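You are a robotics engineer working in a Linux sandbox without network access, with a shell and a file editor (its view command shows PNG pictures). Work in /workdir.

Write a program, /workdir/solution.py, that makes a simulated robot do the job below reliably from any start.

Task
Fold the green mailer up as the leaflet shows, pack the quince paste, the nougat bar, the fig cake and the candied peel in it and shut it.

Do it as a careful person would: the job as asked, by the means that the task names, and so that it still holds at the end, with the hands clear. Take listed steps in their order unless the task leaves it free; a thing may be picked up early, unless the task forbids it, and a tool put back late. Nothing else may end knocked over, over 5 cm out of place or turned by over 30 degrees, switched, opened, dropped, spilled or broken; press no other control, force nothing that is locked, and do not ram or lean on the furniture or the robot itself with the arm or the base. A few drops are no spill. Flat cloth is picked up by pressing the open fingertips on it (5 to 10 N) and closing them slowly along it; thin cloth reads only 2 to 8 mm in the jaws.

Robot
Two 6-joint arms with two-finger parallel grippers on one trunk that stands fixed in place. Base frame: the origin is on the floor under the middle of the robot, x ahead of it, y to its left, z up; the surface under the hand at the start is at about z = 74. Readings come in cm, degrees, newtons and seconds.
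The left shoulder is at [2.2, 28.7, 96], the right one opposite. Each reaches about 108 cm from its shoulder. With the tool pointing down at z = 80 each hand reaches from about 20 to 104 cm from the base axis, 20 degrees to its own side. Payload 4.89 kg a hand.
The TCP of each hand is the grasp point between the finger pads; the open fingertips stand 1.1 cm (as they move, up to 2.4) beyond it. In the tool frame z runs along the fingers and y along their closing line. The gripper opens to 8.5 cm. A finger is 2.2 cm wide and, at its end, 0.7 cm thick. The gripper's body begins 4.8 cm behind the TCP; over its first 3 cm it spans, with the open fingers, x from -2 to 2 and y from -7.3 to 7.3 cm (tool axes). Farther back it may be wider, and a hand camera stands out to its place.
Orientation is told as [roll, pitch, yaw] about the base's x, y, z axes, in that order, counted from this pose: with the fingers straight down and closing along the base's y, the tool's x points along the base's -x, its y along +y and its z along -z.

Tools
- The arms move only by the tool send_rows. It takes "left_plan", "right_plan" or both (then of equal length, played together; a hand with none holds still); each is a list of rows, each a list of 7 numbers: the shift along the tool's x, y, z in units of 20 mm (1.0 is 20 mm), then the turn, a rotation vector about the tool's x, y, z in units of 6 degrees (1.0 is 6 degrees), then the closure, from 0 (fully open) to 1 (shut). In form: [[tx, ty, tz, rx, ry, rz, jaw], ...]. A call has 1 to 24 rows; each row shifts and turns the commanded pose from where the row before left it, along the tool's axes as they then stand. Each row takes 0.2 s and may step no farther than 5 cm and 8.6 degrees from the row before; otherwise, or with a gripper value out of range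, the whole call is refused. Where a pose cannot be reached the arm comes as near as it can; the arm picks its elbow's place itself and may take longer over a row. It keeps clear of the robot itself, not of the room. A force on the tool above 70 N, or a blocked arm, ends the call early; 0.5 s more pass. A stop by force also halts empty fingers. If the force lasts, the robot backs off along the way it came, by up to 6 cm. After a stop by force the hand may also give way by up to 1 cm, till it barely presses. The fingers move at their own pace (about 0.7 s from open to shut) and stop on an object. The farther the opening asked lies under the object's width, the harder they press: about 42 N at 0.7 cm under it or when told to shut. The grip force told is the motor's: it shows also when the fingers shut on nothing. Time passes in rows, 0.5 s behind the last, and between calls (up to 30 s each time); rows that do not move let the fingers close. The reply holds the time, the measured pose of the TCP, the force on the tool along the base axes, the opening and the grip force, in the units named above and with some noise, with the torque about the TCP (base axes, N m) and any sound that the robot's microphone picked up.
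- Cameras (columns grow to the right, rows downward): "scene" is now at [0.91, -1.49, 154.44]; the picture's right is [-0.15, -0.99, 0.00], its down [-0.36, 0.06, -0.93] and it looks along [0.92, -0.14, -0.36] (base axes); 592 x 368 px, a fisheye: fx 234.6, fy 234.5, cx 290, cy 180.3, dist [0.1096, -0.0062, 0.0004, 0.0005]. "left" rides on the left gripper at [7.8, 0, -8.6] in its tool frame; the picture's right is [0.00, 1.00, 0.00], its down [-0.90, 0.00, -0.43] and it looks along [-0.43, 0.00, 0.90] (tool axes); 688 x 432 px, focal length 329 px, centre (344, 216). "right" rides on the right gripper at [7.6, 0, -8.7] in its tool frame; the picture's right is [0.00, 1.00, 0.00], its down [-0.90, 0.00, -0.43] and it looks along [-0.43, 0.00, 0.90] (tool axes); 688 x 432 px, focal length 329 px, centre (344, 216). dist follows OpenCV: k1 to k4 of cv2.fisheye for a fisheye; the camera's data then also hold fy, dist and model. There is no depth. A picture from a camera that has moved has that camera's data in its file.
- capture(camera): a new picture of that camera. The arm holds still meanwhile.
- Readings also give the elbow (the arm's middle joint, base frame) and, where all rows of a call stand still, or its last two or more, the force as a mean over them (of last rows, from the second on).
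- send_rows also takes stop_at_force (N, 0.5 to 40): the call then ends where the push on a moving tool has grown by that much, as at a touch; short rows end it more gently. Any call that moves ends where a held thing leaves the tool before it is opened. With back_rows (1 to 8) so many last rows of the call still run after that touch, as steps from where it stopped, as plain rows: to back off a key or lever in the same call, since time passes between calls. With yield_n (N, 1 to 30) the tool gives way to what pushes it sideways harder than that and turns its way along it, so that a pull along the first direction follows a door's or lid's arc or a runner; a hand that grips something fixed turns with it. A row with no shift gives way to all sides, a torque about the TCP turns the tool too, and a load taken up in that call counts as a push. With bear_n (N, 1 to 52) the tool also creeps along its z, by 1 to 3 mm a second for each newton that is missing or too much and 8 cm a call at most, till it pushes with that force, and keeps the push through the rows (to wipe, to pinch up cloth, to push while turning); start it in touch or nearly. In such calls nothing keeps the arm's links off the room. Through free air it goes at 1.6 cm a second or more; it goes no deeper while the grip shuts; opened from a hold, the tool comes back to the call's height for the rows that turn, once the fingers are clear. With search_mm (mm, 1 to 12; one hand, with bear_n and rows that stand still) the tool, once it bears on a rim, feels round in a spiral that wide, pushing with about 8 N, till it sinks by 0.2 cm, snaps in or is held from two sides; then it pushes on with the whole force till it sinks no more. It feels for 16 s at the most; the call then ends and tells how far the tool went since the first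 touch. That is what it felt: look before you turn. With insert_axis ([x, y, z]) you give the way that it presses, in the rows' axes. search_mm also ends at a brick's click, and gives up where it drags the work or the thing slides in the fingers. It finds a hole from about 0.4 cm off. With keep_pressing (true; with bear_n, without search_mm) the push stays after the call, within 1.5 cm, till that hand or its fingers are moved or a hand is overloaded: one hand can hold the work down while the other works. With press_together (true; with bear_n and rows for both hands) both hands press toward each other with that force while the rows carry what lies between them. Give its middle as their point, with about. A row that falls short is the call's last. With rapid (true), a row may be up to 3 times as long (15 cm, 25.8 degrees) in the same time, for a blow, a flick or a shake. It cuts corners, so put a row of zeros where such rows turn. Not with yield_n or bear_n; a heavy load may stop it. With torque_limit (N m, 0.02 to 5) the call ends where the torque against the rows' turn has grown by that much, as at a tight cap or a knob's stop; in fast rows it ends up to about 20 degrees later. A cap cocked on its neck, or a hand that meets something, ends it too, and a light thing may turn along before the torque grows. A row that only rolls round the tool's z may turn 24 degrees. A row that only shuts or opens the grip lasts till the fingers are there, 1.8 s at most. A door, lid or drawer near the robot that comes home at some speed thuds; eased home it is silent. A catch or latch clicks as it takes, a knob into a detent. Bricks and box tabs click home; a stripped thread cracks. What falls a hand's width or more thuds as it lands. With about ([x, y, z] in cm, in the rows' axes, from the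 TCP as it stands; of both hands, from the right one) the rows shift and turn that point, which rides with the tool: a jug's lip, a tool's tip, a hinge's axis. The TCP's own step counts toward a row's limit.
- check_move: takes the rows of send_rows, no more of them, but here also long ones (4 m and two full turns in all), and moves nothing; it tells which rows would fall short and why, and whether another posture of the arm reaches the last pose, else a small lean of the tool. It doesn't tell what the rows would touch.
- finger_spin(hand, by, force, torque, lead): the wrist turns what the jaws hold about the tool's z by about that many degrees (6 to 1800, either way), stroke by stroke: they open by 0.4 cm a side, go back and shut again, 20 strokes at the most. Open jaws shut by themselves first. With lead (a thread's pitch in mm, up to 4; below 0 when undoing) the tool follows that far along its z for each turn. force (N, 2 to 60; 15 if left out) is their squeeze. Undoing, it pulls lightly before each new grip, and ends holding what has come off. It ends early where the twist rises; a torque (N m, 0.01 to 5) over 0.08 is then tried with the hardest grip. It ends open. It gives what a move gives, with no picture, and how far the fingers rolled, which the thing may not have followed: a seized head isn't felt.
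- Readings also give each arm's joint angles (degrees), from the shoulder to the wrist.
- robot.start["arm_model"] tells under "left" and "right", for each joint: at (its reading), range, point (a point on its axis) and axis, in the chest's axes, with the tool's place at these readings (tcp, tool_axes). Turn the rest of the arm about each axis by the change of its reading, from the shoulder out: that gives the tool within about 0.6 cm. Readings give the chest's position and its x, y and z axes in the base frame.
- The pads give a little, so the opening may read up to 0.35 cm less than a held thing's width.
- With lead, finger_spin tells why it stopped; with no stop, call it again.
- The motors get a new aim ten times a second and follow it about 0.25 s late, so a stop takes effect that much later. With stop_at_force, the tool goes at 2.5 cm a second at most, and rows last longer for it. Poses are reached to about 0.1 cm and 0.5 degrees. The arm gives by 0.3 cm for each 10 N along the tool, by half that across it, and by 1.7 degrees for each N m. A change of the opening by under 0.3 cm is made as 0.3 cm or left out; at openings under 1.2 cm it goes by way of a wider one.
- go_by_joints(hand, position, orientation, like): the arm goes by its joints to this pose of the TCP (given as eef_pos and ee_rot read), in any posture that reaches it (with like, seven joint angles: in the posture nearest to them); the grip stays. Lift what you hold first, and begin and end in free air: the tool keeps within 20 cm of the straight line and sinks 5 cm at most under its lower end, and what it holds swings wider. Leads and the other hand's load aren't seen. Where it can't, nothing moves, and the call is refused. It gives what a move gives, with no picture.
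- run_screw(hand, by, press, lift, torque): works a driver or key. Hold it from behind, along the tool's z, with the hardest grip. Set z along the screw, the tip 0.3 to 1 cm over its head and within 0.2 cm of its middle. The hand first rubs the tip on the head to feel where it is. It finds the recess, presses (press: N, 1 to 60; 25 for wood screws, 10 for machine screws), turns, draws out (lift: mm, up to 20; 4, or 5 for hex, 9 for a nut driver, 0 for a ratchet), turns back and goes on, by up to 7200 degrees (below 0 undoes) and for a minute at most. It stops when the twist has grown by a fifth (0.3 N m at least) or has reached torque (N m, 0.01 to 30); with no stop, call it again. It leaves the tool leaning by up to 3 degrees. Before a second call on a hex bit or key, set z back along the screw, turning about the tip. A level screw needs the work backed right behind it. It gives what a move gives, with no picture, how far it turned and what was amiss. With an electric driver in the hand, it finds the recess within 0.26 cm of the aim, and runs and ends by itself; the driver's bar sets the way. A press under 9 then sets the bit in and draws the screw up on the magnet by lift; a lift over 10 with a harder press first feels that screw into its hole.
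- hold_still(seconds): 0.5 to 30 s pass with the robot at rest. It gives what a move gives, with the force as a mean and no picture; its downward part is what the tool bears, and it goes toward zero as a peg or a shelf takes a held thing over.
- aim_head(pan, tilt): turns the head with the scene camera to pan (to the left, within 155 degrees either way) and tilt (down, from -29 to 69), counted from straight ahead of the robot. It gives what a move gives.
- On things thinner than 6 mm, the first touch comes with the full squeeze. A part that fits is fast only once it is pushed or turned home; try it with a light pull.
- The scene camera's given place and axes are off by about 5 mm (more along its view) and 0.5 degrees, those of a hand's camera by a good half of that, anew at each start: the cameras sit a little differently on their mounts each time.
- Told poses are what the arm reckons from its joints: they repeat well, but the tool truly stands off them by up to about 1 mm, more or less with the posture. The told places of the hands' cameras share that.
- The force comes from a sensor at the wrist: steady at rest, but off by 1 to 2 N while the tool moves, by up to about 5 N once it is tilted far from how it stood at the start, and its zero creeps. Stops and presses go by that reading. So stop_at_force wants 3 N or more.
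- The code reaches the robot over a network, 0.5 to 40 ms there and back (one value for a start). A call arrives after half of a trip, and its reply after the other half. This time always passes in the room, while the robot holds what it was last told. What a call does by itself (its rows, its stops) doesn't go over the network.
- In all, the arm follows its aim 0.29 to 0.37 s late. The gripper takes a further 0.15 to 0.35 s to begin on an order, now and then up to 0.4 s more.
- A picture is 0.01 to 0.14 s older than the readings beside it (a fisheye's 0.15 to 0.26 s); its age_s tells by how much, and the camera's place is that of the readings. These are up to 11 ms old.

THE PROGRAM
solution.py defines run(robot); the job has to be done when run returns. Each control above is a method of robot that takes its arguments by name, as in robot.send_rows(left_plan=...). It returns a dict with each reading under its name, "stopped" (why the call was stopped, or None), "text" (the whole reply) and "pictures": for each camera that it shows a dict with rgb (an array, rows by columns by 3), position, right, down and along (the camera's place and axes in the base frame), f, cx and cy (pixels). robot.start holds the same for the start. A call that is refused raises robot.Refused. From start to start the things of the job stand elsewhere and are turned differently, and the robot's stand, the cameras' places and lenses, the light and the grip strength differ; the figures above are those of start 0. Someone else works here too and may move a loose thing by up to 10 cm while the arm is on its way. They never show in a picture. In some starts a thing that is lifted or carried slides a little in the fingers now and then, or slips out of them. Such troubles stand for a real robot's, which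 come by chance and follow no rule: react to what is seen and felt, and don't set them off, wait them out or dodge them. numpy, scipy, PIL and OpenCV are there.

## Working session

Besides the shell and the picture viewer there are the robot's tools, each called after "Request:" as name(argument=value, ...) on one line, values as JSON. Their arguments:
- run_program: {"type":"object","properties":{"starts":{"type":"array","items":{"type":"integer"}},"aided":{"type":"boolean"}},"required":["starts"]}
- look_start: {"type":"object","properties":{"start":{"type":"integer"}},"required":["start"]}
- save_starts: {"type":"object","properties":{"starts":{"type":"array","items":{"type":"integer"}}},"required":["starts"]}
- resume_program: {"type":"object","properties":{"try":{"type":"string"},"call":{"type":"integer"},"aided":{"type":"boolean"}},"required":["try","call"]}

Start 0 reads:
clock: 0.0
left_eef_pos: [54.13, 14.41, 105.35]
left_ee_rot: [0.0, 0.0, -0.1]
left_contact_force: [0.0, 0.0, 0.0]
left_torque: [0.0, 0.0, 0.0]
left_finger_gap: 8.51
left_finger_force: 0.0
left_joint angles: [15.8, 7.5, 0.0, 95.1, 102.7, 90.0, 15.7]
left_elbow: [11.2, 39.8, 138.12]
right_eef_pos: [57.08, -31.23, 102.99]
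right_ee_rot: [-0.1, 0.0, 0.0]
right_contact_force: [0.0, 0.0, 0.0]
right_torque: [0.0, 0.0, 0.0]
right_finger_gap: 8.51
right_finger_force: 0.1
right_joint angles: [-2.9, 3.9, 0.0, 102.7, 106.7, 90.1, -2.9]
right_elbow: [8.91, -41.42, 138.4]
chest position: [0.0, -0.01, 96.0]
chest axes: [[1.0, 0.0, 0.0], [0.0, 1.0, 0.0], [0.0, 0.0, 1.0]]
head pan, tilt: [-8.9, 21.3]
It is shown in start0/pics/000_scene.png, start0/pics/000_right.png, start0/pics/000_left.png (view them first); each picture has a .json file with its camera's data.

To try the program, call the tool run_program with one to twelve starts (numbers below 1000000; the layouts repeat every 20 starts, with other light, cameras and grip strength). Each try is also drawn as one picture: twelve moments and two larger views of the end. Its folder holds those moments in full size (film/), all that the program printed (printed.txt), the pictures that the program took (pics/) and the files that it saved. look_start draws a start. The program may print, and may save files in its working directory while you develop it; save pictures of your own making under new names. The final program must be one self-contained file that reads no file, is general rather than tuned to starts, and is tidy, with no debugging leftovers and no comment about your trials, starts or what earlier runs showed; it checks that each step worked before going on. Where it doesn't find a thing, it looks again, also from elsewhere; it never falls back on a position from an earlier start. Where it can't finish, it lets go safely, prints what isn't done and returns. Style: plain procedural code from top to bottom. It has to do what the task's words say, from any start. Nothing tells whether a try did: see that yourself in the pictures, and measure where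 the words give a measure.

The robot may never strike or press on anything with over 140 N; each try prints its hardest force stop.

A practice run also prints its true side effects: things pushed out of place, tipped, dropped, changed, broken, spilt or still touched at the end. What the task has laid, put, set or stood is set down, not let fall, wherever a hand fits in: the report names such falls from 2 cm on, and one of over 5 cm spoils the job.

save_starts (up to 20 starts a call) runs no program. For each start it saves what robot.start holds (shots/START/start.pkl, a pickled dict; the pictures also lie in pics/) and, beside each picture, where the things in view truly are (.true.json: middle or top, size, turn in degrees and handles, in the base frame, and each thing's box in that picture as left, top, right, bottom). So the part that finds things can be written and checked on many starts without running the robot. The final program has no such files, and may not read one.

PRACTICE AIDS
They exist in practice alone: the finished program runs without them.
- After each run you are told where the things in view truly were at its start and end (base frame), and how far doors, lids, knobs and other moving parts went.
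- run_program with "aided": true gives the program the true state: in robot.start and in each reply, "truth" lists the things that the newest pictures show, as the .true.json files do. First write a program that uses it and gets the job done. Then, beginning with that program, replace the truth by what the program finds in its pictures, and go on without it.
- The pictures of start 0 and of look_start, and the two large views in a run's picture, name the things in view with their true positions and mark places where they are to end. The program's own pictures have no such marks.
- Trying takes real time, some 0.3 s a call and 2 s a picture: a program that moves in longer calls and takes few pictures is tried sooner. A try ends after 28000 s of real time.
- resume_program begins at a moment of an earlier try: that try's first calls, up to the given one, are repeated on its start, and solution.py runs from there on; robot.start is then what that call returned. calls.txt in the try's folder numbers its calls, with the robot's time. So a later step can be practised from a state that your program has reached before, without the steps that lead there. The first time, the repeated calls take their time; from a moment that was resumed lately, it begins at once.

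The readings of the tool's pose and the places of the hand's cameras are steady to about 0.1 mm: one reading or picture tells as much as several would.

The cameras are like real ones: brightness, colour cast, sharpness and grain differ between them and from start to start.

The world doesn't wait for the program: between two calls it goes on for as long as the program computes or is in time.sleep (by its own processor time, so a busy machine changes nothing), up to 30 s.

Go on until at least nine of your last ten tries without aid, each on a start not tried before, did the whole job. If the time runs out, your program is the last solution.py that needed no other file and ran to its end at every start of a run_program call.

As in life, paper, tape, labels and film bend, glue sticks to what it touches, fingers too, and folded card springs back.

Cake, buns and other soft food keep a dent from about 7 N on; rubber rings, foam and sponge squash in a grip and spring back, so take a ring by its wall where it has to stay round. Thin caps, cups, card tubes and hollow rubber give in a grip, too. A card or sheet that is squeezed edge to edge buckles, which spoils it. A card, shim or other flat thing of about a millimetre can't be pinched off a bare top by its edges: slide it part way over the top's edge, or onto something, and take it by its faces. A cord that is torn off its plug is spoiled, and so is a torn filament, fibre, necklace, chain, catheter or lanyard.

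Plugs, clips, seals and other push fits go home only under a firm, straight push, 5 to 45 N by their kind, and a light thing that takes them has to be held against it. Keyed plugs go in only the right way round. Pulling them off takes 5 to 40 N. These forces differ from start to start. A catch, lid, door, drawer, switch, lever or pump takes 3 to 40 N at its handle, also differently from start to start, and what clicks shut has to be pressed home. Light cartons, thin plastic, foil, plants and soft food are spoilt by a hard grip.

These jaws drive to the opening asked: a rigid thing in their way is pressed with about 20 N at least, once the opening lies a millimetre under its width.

```bash
cd /workdir; ls -laR . | head -50; cat start0/pics/*.json; nproc; free -g; python3 -c "import sys, numpy, scipy, cv2; print(sys.version, numpy.__version__, scipy.__version__, cv2.__version__)"
```

```text
.:
total 16
drwxr-xr-x  4 agent agent 4096 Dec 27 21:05 .
drwxr-xr-x 22 root  root  4096 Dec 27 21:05 ..
drwxr-xr-x  2 agent agent 4096 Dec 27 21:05 pics
drwxr-xr-x  3 agent agent 4096 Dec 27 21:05 start0

./pics:
total 8
drwxr-xr-x 2 agent agent 4096 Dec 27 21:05 .
drwxr-xr-x 4 agent agent 4096 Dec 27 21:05 ..

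./start0:
total 12
drwxr-xr-x 3 agent agent 4096 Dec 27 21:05 .
drwxr-xr-x 4 agent agent 4096 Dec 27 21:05 ..
drwxr-xr-x 2 agent agent 4096 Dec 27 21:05 pics

./start0/pics:
total 1088
drwxr-xr-x 2 agent agent   4096 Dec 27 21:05 .
drwxr-xr-x 3 agent agent   4096 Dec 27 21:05 ..
-rw-r--r-- 1 agent agent    194 Jan  1  1970 000_left.json
-rw-r--r-- 1 agent agent 368970 Jan  1  1970 000_left.png
-rw-r--r-- 1 agent agent    193 Jan  1  1970 000_right.json
-rw-r--r-- 1 agent agent 360701 Jan  1  1970 000_right.png
-rw-r--r-- 1 agent agent    271 Jan  1  1970 000_scene.json
-rw-r--r-- 1 agent agent 355004 Jan  1  1970 000_scene.png
{"position": [46.4, 14.33, 113.95], "right": [0.0012, 1.0, -0.0014], "down": [0.9033, -0.0005, 0.4291], "along": [0.4291, -0.0018, -0.9033], "f": 328.9, "cx": 344.0, "cy": 216.0, "age_s": 0.013}{"position": [49.4, -31.24, 111.72], "right": [-0.0012, 1.0, -0.002], "down": [0.9031, 0.002, 0.4296], "along": [0.4296, -0.0012, -0.9031], "f": 328.9, "cx": 344.0, "cy": 216.0, "age_s": 0.021}{"position": [0.91, -1.49, 154.44], "right": [-0.1546, -0.988, 0.0], "down": [-0.3582, 0.0561, -0.9319], "along": [0.9207, -0.1441, -0.3626], "f": 234.6, "cx": 290.0, "cy": 180.3, "fy": 234.5, "dist": [0.1096, -0.0062, 0.0004, 0.0005], "model": "fisheye", "age_s": 0.229}2
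               total        used        free      shared  buff/cache   available
Mem:               3           0           3           0           0           3
Swap:              0           0           0
3.13.15 (main, Aug  5 2026, 12:25:43) [GCC 15.3.0] 2.3.5 1.16.1 4.12.0
```

View /workdir/start0/pics/000_scene.png

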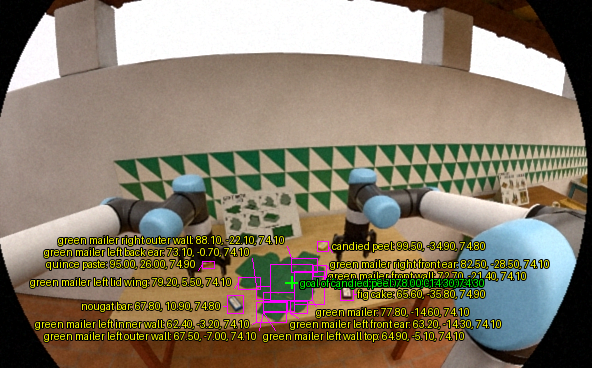

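View /workdir/start0/pics/000_right.png

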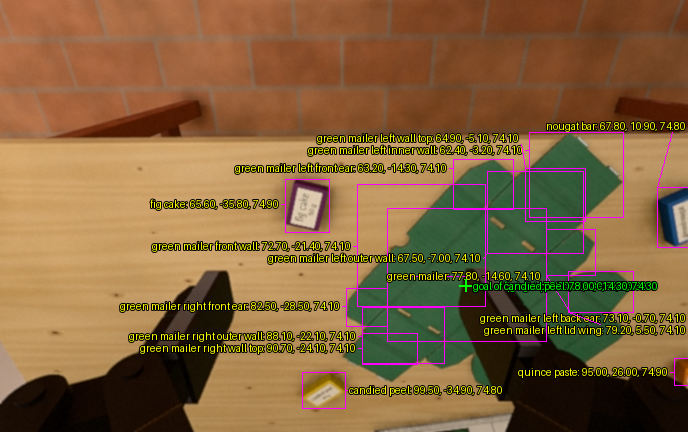

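View /workdir/start0/pics/000_left.png

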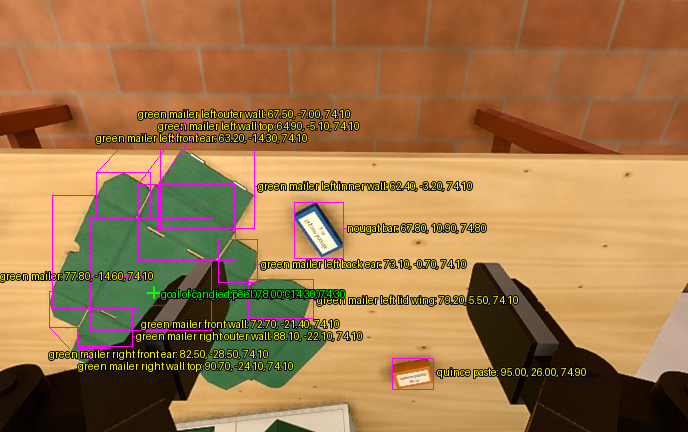

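Request:
save_starts(starts=[0,1,2,3,4,5,6,7,8,9,10,11,12,13,14,15,16,17,18,19])

```text
shots/0: start.pkl, pics/000_scene.true.json, pics/000_right.true.json, pics/000_left.true.json
shots/1: start.pkl, pics/000_scene.true.json, pics/000_right.true.json, pics/000_left.true.json
shots/2: start.pkl, pics/000_scene.true.json, pics/000_right.true.json, pics/000_left.true.json
shots/3: start.pkl, pics/000_scene.true.json, pics/000_right.true.json, pics/000_left.true.json
shots/4: start.pkl, pics/000_scene.true.json, pics/000_right.true.json, pics/000_left.true.json
shots/5: start.pkl, pics/000_scene.true.json, pics/000_right.true.json, pics/000_left.true.json
shots/6: start.pkl, pics/000_scene.true.json, pics/000_right.true.json, pics/000_left.true.json
shots/7: start.pkl, pics/000_scene.true.json, pics/000_right.true.json, pics/000_left.true.json
shots/8: start.pkl, pics/000_scene.true.json, pics/000_right.true.json, pics/000_left.true.json
shots/9: start.pkl, pics/000_scene.true.json, pics/000_right.true.json, pics/000_left.true.json
shots/10: start.pkl, pics/000_scene.true.json, pics/000_right.true.json, pics/000_left.true.json
shots/11: start.pkl, pics/000_scene.true.json, pics/000_right.true.json, pics/000_left.true.json
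shots/12: start.pkl, pics/000_scene.true.json, pics/000_right.true.json, pics/000_left.true.json
shots/13: start.pkl, pics/000_scene.true.json, pics/000_right.true.json, pics/000_left.true.json
shots/14: start.pkl, pics/000_scene.true.json, pics/000_right.true.json, pics/000_left.true.json
shots/15: start.pkl, pics/000_scene.true.json, pics/000_right.true.json, pics/000_left.true.json
shots/16: start.pkl, pics/000_scene.true.json, pics/000_right.true.json, pics/000_left.true.json
shots/17: start.pkl, pics/000_scene.true.json, pics/000_right.true.json, pics/000_left.true.json
shots/18: start.pkl, pics/000_scene.true.json, pics/000_right.true.json, pics/000_left.true.json
shots/19: start.pkl, pics/000_scene.true.json, pics/000_right.true.json, pics/000_left.true.json
```

```bash
cd /workdir; ls -R shots/0; cat shots/0/pics/000_scene.true.json; echo; cat shots/0/pics/000_right.true.json; echo; python3 -c "
import pickle
s=pickle.load(open('shots/0/start.pkl','rb'))
for k,v in s.items():
    if k=='pictures':
        for c,p in v.items(): print(c,{a:(b if a!='rgb' else b.shape) for a,b in p.items()})
    else: print(k,repr(v))
"
```

```text
shots/0:
pics
start.pkl

shots/0/pics:
000_left.json
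000_left.png
000_left.true.json
000_right.json
000_right.png
000_right.true.json
000_scene.json
000_scene.png
000_scene.true.json
{"time_s": 0.0, "things": [{"name": "green mailer", "centre": [77.8, -14.6, 74.1], "size": [19.6, 11.3, 0.3], "yaw": -36.0, "tilt": 0, "foot_top_z": [74.0, 74.3], "box": [270, 264, 312, 300]}, {"name": "quince paste", "centre": [95.0, 26.0, 74.9], "size": [6.2, 4.0, 1.8], "yaw": 106.0, "tilt": 0, "foot_top_z": [74.0, 75.8], "box": [202, 261, 214, 268]}, {"name": "green mailer inside", "top": [78.0, -14.3, 74.3], "size": [15.2, 8.6], "yaw": -36.0}, {"name": "nougat bar", "centre": [67.8, 10.9, 74.8], "size": [7.0, 3.4, 1.7], "yaw": -150.0, "tilt": 0, "foot_top_z": [74.0, 75.7], "box": [227, 295, 243, 313]}, {"name": "fig cake", "centre": [65.6, -35.8, 74.9], "size": [5.6, 4.2, 1.8], "yaw": 165.0, "tilt": 0, "foot_top_z": [74.0, 75.8], "box": [340, 286, 353, 300]}, {"name": "candied peel", "centre": [99.5, -34.9, 74.8], "size": [6.4, 3.8, 1.7], "yaw": 132.0, "tilt": 0, "foot_top_z": [74.0, 75.7], "box": [317, 241, 328, 251]}, {"name": "green mailer left front ear", "centre": [63.2, -14.3, 74.1], "handles": [[61.8, -12.8, 74.1]], "moves": "turns", "axis": [0.59, 0.81, 0.0], "pivot": [65.0, -15.9, 74.1], "now": -0.0, "shut_open": [90.0, 0.0], "box": [290, 301, 307, 313]}, {"name": "green mailer front wall", "centre": [72.7, -21.4, 74.1], "moves": "turns", "axis": [-0.81, 0.59, 0.0], "pivot": [74.4, -19.1, 74.1], "now": 0.0, "shut_open": [90.0, 0.0], "box": [294, 271, 324, 304]}, {"name": "green mailer left inner wall", "centre": [62.4, -3.2, 74.1], "handles": [[60.7, -2.0, 74.1]], "moves": "turns", "axis": [0.59, 0.81, 0.0], "pivot": [64.7, -4.9, 74.1], "now": 0.0, "shut_open": [90.0, 0.0], "box": [256, 302, 286, 322]}, {"name": "green mailer left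 wall top", "centre": [64.9, -5.1, 74.1], "moves": "turns", "axis": [0.59, 0.81, 0.0], "pivot": [65.2, -5.3, 74.1], "now": 0.0, "shut_open": [90.0, 0.0], "box": [263, 301, 287, 312]}, {"name": "green mailer right front ear", "centre": [82.5, -28.5, 74.1], "handles": [[84.3, -29.3, 74.1]], "moves": "turns", "axis": [-0.59, -0.81, 0.0], "pivot": [80.3, -27.2, 74.1], "now": -0.0, "shut_open": [90.0, 0.0], "box": [313, 265, 326, 276]}, {"name": "green mailer left outer wall", "centre": [67.5, -7.0, 74.1], "moves": "turns", "axis": [0.59, 0.81, 0.0], "pivot": [69.9, -8.8, 74.1], "now": -0.0, "shut_open": [90.0, 0.0], "box": [263, 292, 294, 311]}, {"name": "green mailer left back ear", "centre": [73.1, -0.7, 74.1], "handles": [[71.3, 0.1, 74.1]], "moves": "turns", "axis": [0.59, 0.81, 0.0], "pivot": [75.3, -2.0, 74.1], "now": 0.0, "shut_open": [90.0, 0.0], "box": [256, 286, 270, 299]}, {"name": "green mailer left lid wing", "centre": [79.2, 5.5, 74.1], "handles": [[78.3, 7.7, 74.1]], "moves": "turns", "axis": [0.59, 0.81, 0.0], "pivot": [80.7, 4.1, 74.1], "now": 0.0, "shut_open": [90.0, 0.0], "box": [238, 277, 260, 289]}, {"name": "green mailer right outer wall", "centre": [88.1, -22.1, 74.1], "moves": "turns", "axis": [-0.59, -0.81, 0.0], "pivot": [85.7, -20.4, 74.1], "now": -0.0, "shut_open": [90.0, 0.0], "box": [291, 258, 317, 272]}, {"name": "green mailer right wall top", "centre": [90.7, -24.1, 74.1], "moves": "turns", "axis": [-0.59, -0.81, 0.0], "pivot": [90.4, -23.9, 74.1], "now": 0.0, "shut_open": [90.0, 0.0]}]}
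{"time_s": 0.0, "things": [{"name": "green mailer", "centre": [77.8, -14.6, 74.1], "size": [19.6, 11.3, 0.3], "yaw": -36.0, "tilt": 0, "foot_top_z": [74.0, 74.3], "box": [387, 208, 546, 341]}, {"name": "quince paste", "centre": [95.0, 26.0, 74.9], "size": [6.2, 4.0, 1.8], "yaw": 106.0, "tilt": 0, "foot_top_z": [74.0, 75.8], "box": [674, 358, 688, 385]}, {"name": "green mailer inside", "top": [78.0, -14.3, 74.3], "size": [15.2, 8.6], "yaw": -36.0}, {"name": "nougat bar", "centre": [67.8, 10.9, 74.8], "size": [7.0, 3.4, 1.7], "yaw": -150.0, "tilt": 0, "foot_top_z": [74.0, 75.7], "box": [657, 187, 688, 247]}, {"name": "fig cake", "centre": [65.6, -35.8, 74.9], "size": [5.6, 4.2, 1.8], "yaw": 165.0, "tilt": 0, "foot_top_z": [74.0, 75.8], "box": [285, 179, 329, 232]}, {"name": "candied peel", "centre": [99.5, -34.9, 74.8], "size": [6.4, 3.8, 1.7], "yaw": 132.0, "tilt": 0, "foot_top_z": [74.0, 75.7], "box": [302, 372, 345, 408]}, {"name": "green mailer left front ear", "centre": [63.2, -14.3, 74.1], "handles": [[61.8, -12.8, 74.1]], "moves": "turns", "axis": [0.59, 0.81, 0.0], "pivot": [65.0, -15.9, 74.1], "now": -0.0, "shut_open": [90.0, 0.0], "box": [453, 159, 513, 209]}, {"name": "green mailer front wall", "centre": [72.7, -21.4, 74.1], "moves": "turns", "axis": [-0.81, 0.59, 0.0], "pivot": [74.4, -19.1, 74.1], "now": 0.0, "shut_open": [90.0, 0.0], "box": [357, 184, 485, 306]}, {"name": "green mailer left inner wall", "centre": [62.4, -3.2, 74.1], "handles": [[60.7, -2.0, 74.1]], "moves": "turns", "axis": [0.59, 0.81, 0.0], "pivot": [64.7, -4.9, 74.1], "now": 0.0, "shut_open": [90.0, 0.0], "box": [529, 132, 623, 217]}, {"name": "green mailer left wall top", "centre": [64.9, -5.1, 74.1], "moves": "turns", "axis": [0.59, 0.81, 0.0], "pivot": [65.2, -5.3, 74.1], "now": 0.0, "shut_open":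 [90.0, 0.0], "box": [525, 168, 585, 221]}, {"name": "green mailer right front ear", "centre": [82.5, -28.5, 74.1], "handles": [[84.3, -29.3, 74.1]], "moves": "turns", "axis": [-0.59, -0.81, 0.0], "pivot": [80.3, -27.2, 74.1], "now": -0.0, "shut_open": [90.0, 0.0], "box": [346, 288, 387, 326]}, {"name": "green mailer left outer wall", "centre": [67.5, -7.0, 74.1], "moves": "turns", "axis": [0.59, 0.81, 0.0], "pivot": [69.9, -8.8, 74.1], "now": -0.0, "shut_open": [90.0, 0.0], "box": [487, 171, 583, 253]}, {"name": "green mailer left back ear", "centre": [73.1, -0.7, 74.1], "handles": [[71.3, 0.1, 74.1]], "moves": "turns", "axis": [0.59, 0.81, 0.0], "pivot": [75.3, -2.0, 74.1], "now": 0.0, "shut_open": [90.0, 0.0], "box": [546, 229, 595, 275]}, {"name": "green mailer left lid wing", "centre": [79.2, 5.5, 74.1], "handles": [[78.3, 7.7, 74.1]], "moves": "turns", "axis": [0.59, 0.81, 0.0], "pivot": [80.7, 4.1, 74.1], "now": 0.0, "shut_open": [90.0, 0.0], "box": [568, 271, 633, 312]}, {"name": "green mailer right outer wall", "centre": [88.1, -22.1, 74.1], "moves": "turns", "axis": [-0.59, -0.81, 0.0], "pivot": [85.7, -20.4, 74.1], "now": -0.0, "shut_open": [90.0, 0.0], "box": [362, 307, 444, 363]}, {"name": "green mailer right wall top", "centre": [90.7, -24.1, 74.1], "moves": "turns", "axis": [-0.59, -0.81, 0.0], "pivot": [90.4, -23.9, 74.1], "now": 0.0, "shut_open": [90.0, 0.0], "box": [362, 333, 417, 364]}]}
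stopped None
text 'clock: 0.0\nleft_eef_pos: [54.13, 14.41, 105.35]\nleft_ee_rot: [0.0, 0.0, -0.1]\nleft_contact_force: [0.0, 0.0, 0.0]\nleft_torque: [0.0, 0.0, 0.0]\nleft_finger_gap: 8.51\nleft_finger_force: 0.0\nleft_joint angles: [15.8, 7.5, 0.0, 95.1, 102.7, 90.0, 15.7]\nleft_elbow: [11.2, 39.8, 138.12]\nright_eef_pos: [57.08, -31.23, 102.99]\nright_ee_rot: [-0.1, 0.0, 0.0]\nright_contact_force: [0.0, 0.0, 0.0]\nright_torque: [0.0, 0.0, 0.0]\nright_finger_gap: 8.51\nright_finger_force: 0.1\nright_joint angles: [-2.9, 3.9, 0.0, 102.7, 106.7, 90.1, -2.9]\nright_elbow: [8.91, -41.42, 138.4]\nchest position: [0.0, -0.01, 96.0]\nchest axes: [[1.0, 0.0, 0.0], [0.0, 1.0, 0.0], [0.0, 0.0, 1.0]]\nhead pan, tilt: [-8.9, 21.3]'
clock 0.0
left_eef_pos [54.13, 14.41, 105.35]
left_ee_rot [0.0, 0.0, -0.1]
left_contact_force [0.0, 0.0, 0.0]
left_torque [0.0, 0.0, 0.0]
left_finger_gap 8.51
left_finger_force 0.0
left_joint angles [15.8, 7.5, 0.0, 95.1, 102.7, 90.0, 15.7]
left_elbow [11.2, 39.8, 138.12]
right_eef_pos [57.08, -31.23, 102.99]
right_ee_rot [-0.1, 0.0, 0.0]
right_contact_force [0.0, 0.0, 0.0]
right_torque [0.0, 0.0, 0.0]
right_finger_gap 8.51
right_finger_force 0.1
right_joint angles [-2.9, 3.9, 0.0, 102.7, 106.7, 90.1, -2.9]
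right_elbow [8.91, -41.42, 138.4]
chest position [0.0, -0.01, 96.0]
chest axes [[1.0, 0.0, 0.0], [0.0, 1.0, 0.0], [0.0, 0.0, 1.0]]
head pan, tilt [-8.9, 21.3]
scene {'position': array([  0.91,  -1.49, 154.44]), 'right': array([-0.1546, -0.988 ,  0.    ]), 'down': array([-0.3582,  0.0561, -0.9319]), 'along': array([ 0.9207, -0.1441, -0.3626]), 'f': 234.6, 'cx': 290.0, 'cy': 180.3, 'fy': 234.5, 'dist': array([ 0.1096, -0.0062,  0.0004,  0.0005]), 'model': 'fisheye', 'age_s': 0.229, 'rgb': (368, 592, 3)}
right {'position': array([ 49.4 , -31.24, 111.72]), 'right': array([-0.0012,  1.    , -0.002 ]), 'down': array([0.9031, 0.002 , 0.4296]), 'along': array([ 0.4296, -0.0012, -0.9031]), 'f': 328.9, 'cx': 344.0, 'cy': 216.0, 'age_s': 0.021, 'rgb': (432, 688, 3)}
left {'position': array([ 46.4 ,  14.33, 113.95]), 'right': array([ 0.0012,  1.    , -0.0014]), 'down': array([ 9.033e-01, -5.000e-04,  4.291e-01]), 'along': array([ 0.4291, -0.0018, -0.9033]), 'f': 328.9, 'cx': 344.0, 'cy': 216.0, 'age_s': 0.013, 'rgb': (432, 688, 3)}
arm_model {'left': {'at': [15.82, 7.53, 0.0, 95.14, 102.68, 89.96, 15.71], 'range': [[-170.0, 170.0], [-95.0, 112.0], [0.0, 0.0], [2.0, 164.0], [-66.0, 273.0], [-170.0, 170.0], [-175.0, 175.0]], 'point': [[6.0, 42.0, 0.0], [2.24, 28.72, 0.0], [2.24, 28.72, 0.0], [11.16, 39.81, 42.13], [47.96, 29.38, 33.54], [44.5, 17.16, 33.54], [54.12, 14.43, 23.54]], 'axis': [[0.0, 0.0, -1.0], [0.2726, 0.9621, 0.0], [0.0, 0.0, 0.0], [0.2726, 0.9621, 0.0], [-0.2726, -0.9621, 0.0], [0.9621, -0.2726, 0.0002], [0.0, 0.0008, 1.0]], 'slides': [False, False, False, False, False, False, False], 'tcp': [54.12, 14.42, 9.33], 'tool_axes': [[-1.0, 0.0019, 0.0], [0.0019, 1.0, -0.0008], [0.0, -0.0008, -1.0]]}, 'right': {'at': [-2.93, 3.89, 0.0, 102.73, 106.67, 90.08, -2.94], 'range':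 [[-170.0, 170.0], [-95.0, 112.0], [0.0, 0.0], [2.0, 164.0], [-66.0, 273.0], [-170.0, 170.0], [-175.0, 175.0]], 'point': [[6.0, -42.0, 0.0], [6.7, -28.22, 0.0], [6.7, -28.22, 0.0], [8.92, -41.45, 42.4], [46.43, -43.37, 31.19], [47.08, -30.68, 31.19], [57.07, -31.21, 21.2]], 'axis': [[0.0, 0.0, 1.0], [0.051, 0.9987, 0.0], [0.0, 0.0, 0.0], [0.051, 0.9987, 0.0], [-0.051, -0.9987, 0.0], [-0.9987, 0.051, -0.0008], [0.0007, -0.0014, -1.0]], 'slides': [False, False, False, False, False, False, False], 'tcp': [57.08, -31.23, 6.99], 'tool_axes': [[-1.0, -0.0003, -0.0007], [-0.0003, 1.0, -0.0014], [0.0007, -0.0014, -1.0]]}}
```

```bash
cd /workdir; cat > summ.py <<'E'
import json,pickle,numpy as np
for s in range(20):
    th={}
    for c in ['scene','left','right']:
        for t in json.load(open(f'shots/{s}/pics/000_{c}.true.json'))['things']:
            th[t['name']]=t
    st=pickle.load(open(f'shots/{s}/start.pkl','rb'))
    m=th['green mailer']
    print(s,'mailer',m['centre'],m['size'],m['yaw'],'inside',th.get('green mailer inside',{}).get('size'),'L',st['left_eef_pos'],'R',st['right_eef_pos'],st['head pan, tilt'], st['chest position'])
    for n,t in th.items():
        if not n.startswith('green mailer'):
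            print('    ',n,t.get('centre'),t.get('size'),t.get('yaw'))
E
python3 summ.py
python3 - <<'E'
from PIL import Image
import pickle
for c in ['scene','left','right']:
  for k in range(2):
    ims=[Image.fromarray(pickle.load(open(f'/workdir/shots/{s}/start.pkl','rb'))[c]['rgb']) for s in range(k*10,k*10+10)]
    w,h=ims[0].size
    M=Image.new('RGB',(w*3,h*4))
    for i,im in enumerate(ims): M.paste(im,((i%3)*w,(i//3)*h))
    M.save(f'/workdir/pics/m_{c}_{k}.png')
E
```

```text
0 mailer [77.8, -14.6, 74.1] [19.6, 11.3, 0.3] -36.0 inside [15.2, 8.6] L [54.13, 14.41, 105.35] R [57.08, -31.23, 102.99] [-8.9, 21.3] [0.0, -0.01, 96.0]
     quince paste [95.0, 26.0, 74.9] [6.2, 4.0, 1.8] 106.0
     nougat bar [67.8, 10.9, 74.8] [7.0, 3.4, 1.7] -150.0
     fig cake [65.6, -35.8, 74.9] [5.6, 4.2, 1.8] 165.0
     candied peel [99.5, -34.9, 74.8] [6.4, 3.8, 1.7] 132.0
1 mailer [67.0, -7.7, 74.1] [19.6, 11.3, 0.3] -78.0 inside [15.2, 8.6] L [53.05, 18.07, 98.28] R [53.16, -32.41, 98.71] [-1.3, 56.4] [-0.0, 0.01, 96.01]
     quince paste [69.3, 25.6, 74.9] [6.2, 4.0, 1.8] 55.0
     nougat bar [80.3, 18.1, 74.8] [7.0, 3.4, 1.7] 112.0
     fig cake [87.9, -33.1, 74.9] [5.6, 4.2, 1.8] 2.0
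     candied peel [76.6, -56.7, 74.8] [6.4, 3.8, 1.7] -39.0
2 mailer [66.0, -10.1, 74.1] [19.6, 11.3, 0.3] -91.0 inside [15.2, 8.6] L [64.15, 8.58, 97.46] R [57.74, -38.34, 104.36] [-3.6, 51.0] [0.01, 0.01, 96.01]
     quince paste [71.8, 21.7, 74.9] [6.2, 4.0, 1.8] 14.0
     nougat bar [87.4, 9.5, 74.8] [7.0, 3.4, 1.7] -157.0
     fig cake [55.8, -45.0, 74.9] [5.6, 4.2, 1.8] -163.0
     candied peel [66.6, -39.1, 74.8] [6.4, 3.8, 1.7] -16.0
3 mailer [70.7, -9.6, 74.1] [19.6, 11.3, 0.3] -99.0 inside [15.2, 8.6] L [58.69, 11.75, 100.06] R [54.57, -27.92, 103.08] [0.9, 47.4] [0.01, 0.01, 96.0]
     quince paste [75.2, 21.0, 74.9] [6.2, 4.0, 1.8] 39.0
     nougat bar [63.7, 29.5, 74.8] [7.0, 3.4, 1.7] -138.0
     fig cake [59.0, -34.9, 74.9] [5.6, 4.2, 1.8] -1.0
     candied peel [71.8, -39.5, 74.8] [6.4, 3.8, 1.7] 150.0
4 mailer [54.4, -8.0, 74.1] [19.6, 11.3, 0.3] -87.0 inside [15.2, 8.6] L [54.43, 13.28, 102.27] R [54.56, -27.72, 103.75] [1.6, 47.2] [-0.01, 0.0, 96.0]
     quince paste [74.0, 30.1, 74.9] [6.2, 4.0, 1.8] -173.0
     nougat bar [69.8, 16.0, 74.8] [7.0, 3.4, 1.7] 44.0
     fig cake [83.1, -26.7, 74.9] [5.6, 4.2, 1.8] 17.0
     candied peel [55.7, -36.5, 74.8] [6.4, 3.8, 1.7] 34.0
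5 mailer [57.8, -10.8, 74.1] [19.6, 11.3, 0.3] -82.0 inside [15.2, 8.6] L [53.84, 15.62, 108.08] R [65.08, -40.68, 100.43] [-12.8, 56.7] [0.01, 0.0, 95.99]
     quince paste [76.1, 16.1, 74.9] [6.2, 4.0, 1.8] -89.0
     nougat bar [64.8, 33.1, 74.8] [7.0, 3.4, 1.7] -113.0
     fig cake [74.1, -36.9, 74.9] [5.6, 4.2, 1.8] -157.0
     candied peel [75.7, -26.2, 74.8] [6.4, 3.8, 1.7] -18.0
6 mailer [57.0, 0.5, 74.1] [19.6, 11.3, 0.3] -111.0 inside [15.2, 8.6] L [57.58, 32.52, 105.29] R [54.15, -26.17, 103.41] [-1.0, 44.9] [0.0, -0.0, 96.01]
     quince paste [62.9, 36.0, 74.9] [6.2, 4.0, 1.8] 55.0
     nougat bar [87.6, 29.7, 74.8] [7.0, 3.4, 1.7] -152.0
     fig cake [49.9, -27.2, 74.9] [5.6, 4.2, 1.8] -69.0
     candied peel [68.0, -28.1, 74.8] [6.4, 3.8, 1.7] -7.0
7 mailer [76.9, 11.0, 74.1] [19.6, 11.3, 0.3] -165.0 inside [15.2, 8.6] L [68.33, 30.31, 103.24] R [57.3, -20.74, 105.41] [-0.8, 56.1] [-0.0, 0.01, 95.98]
     quince paste [62.3, 34.4, 74.9] [6.2, 4.0, 1.8] 3.0
     nougat bar [74.3, 40.1, 74.8] [7.0, 3.4, 1.7] -25.0
     fig cake [68.5, -37.6, 74.9] [5.6, 4.2, 1.8] -32.0
     candied peel [74.1, -22.9, 74.8] [6.4, 3.8, 1.7] 88.0
8 mailer [62.8, 10.3, 74.1] [19.6, 11.3, 0.3] -115.0 inside [15.2, 8.6] L [62.56, 32.87, 105.78] R [64.34, -25.61, 103.55] [3.2, 46.0] [-0.0, -0.0, 96.0]
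     quince paste [82.5, 41.5, 74.9] [6.2, 4.0, 1.8] 51.0
     nougat bar [88.8, 21.8, 74.8] [7.0, 3.4, 1.7] 49.0
     fig cake [59.5, -25.9, 74.9] [5.6, 4.2, 1.8] -89.0
     candied peel [78.1, -14.7, 74.8] [6.4, 3.8, 1.7] 59.0
9 mailer [71.4, 10.8, 74.1] [19.6, 11.3, 0.3] -35.0 inside [15.2, 8.6] L [62.97, 36.45, 106.58] R [61.72, -15.01, 105.37] [25.9, 38.8] [0.01, 0.01, 96.0]
     quince paste [69.4, 40.1, 74.9] [6.2, 4.0, 1.8] -168.0
     nougat bar [78.6, 47.9, 74.8] [7.0, 3.4, 1.7] 165.0
     fig cake [60.2, -17.9, 74.9] [5.6, 4.2, 1.8] -171.0
     candied peel [88.0, -13.4, 74.8] [6.4, 3.8, 1.7] 122.0
10 mailer [65.8, 8.8, 74.1] [19.6, 11.3, 0.3] -96.0 inside [15.2, 8.6] L [64.26, 31.58, 101.98] R [52.21, -20.6, 106.23] [11.8, 46.9] [-0.0, 0.01, 95.99]
     quince paste [62.2, 42.5, 74.9] [6.2, 4.0, 1.8] 165.0
     nougat bar [83.1, 28.2, 74.8] [7.0, 3.4, 1.7] 66.0
     fig cake [56.4, -20.1, 74.9] [5.6, 4.2, 1.8] -91.0
     candied peel [61.3, -30.5, 74.8] [6.4, 3.8, 1.7] 104.0
11 mailer [74.6, -6.2, 74.1] [19.6, 11.3, 0.3] 96.0 inside [15.2, 8.6] L [57.59, 18.21, 98.12] R [54.34, -29.73, 99.42] [-11.2, 42.8] [-0.01, 0.01, 96.01]
     quince paste [88.6, 13.8, 74.9] [6.2, 4.0, 1.8] -25.0
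     nougat bar [75.2, 23.8, 74.8] [7.0, 3.4, 1.7] -43.0
     fig cake [66.4, -48.5, 74.9] [5.6, 4.2, 1.8] -53.0
     candied peel [88.5, -32.6, 74.8] [6.4, 3.8, 1.7] 165.0
12 mailer [76.7, 18.1, 74.1] [19.6, 11.3, 0.3] -147.0 inside [15.2, 8.6] L [65.63, 36.03, 99.76] R [59.48, -10.1, 100.48] [18.6, 61.6] [-0.0, 0.0, 96.0]
     quince paste [83.4, 51.2, 74.9] [6.2, 4.0, 1.8] 43.0
     nougat bar [73.6, 40.9, 74.8] [7.0, 3.4, 1.7] 13.0
     fig cake [73.3, -20.4, 74.9] [5.6, 4.2, 1.8] 114.0
     candied peel [86.3, -22.6, 74.8] [6.4, 3.8, 1.7] 138.0
13 mailer [68.5, 16.2, 74.1] [19.6, 11.3, 0.3] -58.0 inside [15.2, 8.6] L [57.39, 33.62, 101.29] R [55.26, -9.36, 104.02] [11.9, 44.6] [0.01, 0.01, 95.99]
     quince paste [55.1, 39.9, 74.9] [6.2, 4.0, 1.8] 74.0
     nougat bar [83.2, 48.9, 74.8] [7.0, 3.4, 1.7] -63.0
     fig cake [72.0, -30.1, 74.9] [5.6, 4.2, 1.8] -157.0
     candied peel [78.3, -14.8, 74.8] [6.4, 3.8, 1.7] -150.0
14 mailer [64.2, -10.2, 74.1] [19.6, 11.3, 0.3] -93.0 inside [15.2, 8.6] L [55.27, 9.25, 104.77] R [65.79, -37.58, 97.43] [-20.2, 28.0] [-0.01, -0.01, 96.0]
     quince paste [66.2, 20.6, 74.9] [6.2, 4.0, 1.8] -5.0
     nougat bar [76.9, 26.8, 74.8] [7.0, 3.4, 1.7] 32.0
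     fig cake [56.8, -40.3, 74.9] [5.6, 4.2, 1.8] -58.0
     candied peel [70.7, -44.6, 74.8] [6.4, 3.8, 1.7] -123.0
15 mailer [71.8, 0.0, 74.1] [19.6, 11.3, 0.3] -57.0 inside [15.2, 8.6] L [55.4, 21.97, 108.1] R [70.14, -36.39, 102.12] [-0.8, 45.3] [0.01, 0.01, 96.0]
     quince paste [68.9, 29.0, 74.9] [6.2, 4.0, 1.8] -139.0
     nougat bar [69.7, 39.7, 74.8] [7.0, 3.4, 1.7] -100.0
     fig cake [64.8, -45.4, 74.9] [5.6, 4.2, 1.8] 106.0
     candied peel [84.6, -31.3, 74.8] [6.4, 3.8, 1.7] -165.0
16 mailer [79.8, -8.4, 74.1] [19.6, 11.3, 0.3] 167.0 inside [15.2, 8.6] L [54.42, 13.35, 105.22] R [63.27, -43.95, 97.4] [5.3, 57.3] [0.0, -0.0, 96.02]
     quince paste [71.3, 32.0, 74.9] [6.2, 4.0, 1.8] 125.0
     nougat bar [73.3, 23.3, 74.8] [7.0, 3.4, 1.7] 149.0
     fig cake [62.3, -36.9, 74.9] [5.6, 4.2, 1.8] -118.0
     candied peel [76.1, -50.3, 74.8] [6.4, 3.8, 1.7] 119.0
17 mailer [65.8, 1.5, 74.1] [19.6, 11.3, 0.3] -97.0 inside [15.2, 8.6] L [61.29, 31.1, 99.51] R [66.21, -30.84, 105.11] [2.2, 27.6] [-0.01, 0.0, 96.01]
     quince paste [69.8, 31.8, 74.9] [6.2, 4.0, 1.8] -17.0
     nougat bar [82.8, 23.3, 74.8] [7.0, 3.4, 1.7] 165.0
     fig cake [82.9, -23.8, 74.9] [5.6, 4.2, 1.8] 22.0
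     candied peel [77.2, -33.3, 74.8] [6.4, 3.8, 1.7] -23.0
18 mailer [61.4, -8.2, 74.1] [19.6, 11.3, 0.3] -180.0 inside [15.2, 8.6] L [58.02, 20.28, 107.52] R [57.21, -33.14, 104.65] [-11.9, 56.9] [-0.0, -0.0, 96.0]
     quince paste [49.0, 22.9, 74.9] [6.2, 4.0, 1.8] 37.0
     nougat bar [58.2, 40.0, 74.8] [7.0, 3.4, 1.7] 167.0
     fig cake [50.8, -47.0, 74.9] [5.6, 4.2, 1.8] 58.0
     candied peel [43.0, -31.4, 74.8] [6.4, 3.8, 1.7] 87.0
19 mailer [67.2, 22.2, 74.1] [19.6, 11.3, 0.3] 142.0 inside [15.2, 8.6] L [54.77, 36.36, 101.59] R [61.76, -15.23, 104.21] [33.6, 68.8] [-0.0, -0.0, 96.01]
     quince paste [89.5, 30.9, 74.9] [6.2, 4.0, 1.8] -73.0
     nougat bar [65.6, 46.9, 74.8] [7.0, 3.4, 1.7] 180.0
     fig cake [54.4, -9.6, 74.9] [5.6, 4.2, 1.8] -68.0
     candied peel [57.5, -18.4, 74.8] [6.4, 3.8, 1.7] 75.0Traceback (most recent call last):
  File "<stdin>", line 5, in <module>
KeyError: 'scene'
```

```bash
cd /workdir; python3 - <<'E'
from PIL import Image
import pickle
for c in ['scene','left','right']:
  for k in range(2):
    ims=[Image.fromarray(pickle.load(open(f'/workdir/shots/{s}/start.pkl','rb'))['pictures'][c]['rgb']) for s in range(k*10,k*10+10)]
    w,h=ims[0].size
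    M=Image.new('RGB',(w*3,h*4))
    for i,im in enumerate(ims): M.paste(im,((i%3)*w,(i//3)*h))
    M.save(f'/workdir/pics/m_{c}_{k}.png')
E
```

```text
(no output)
```

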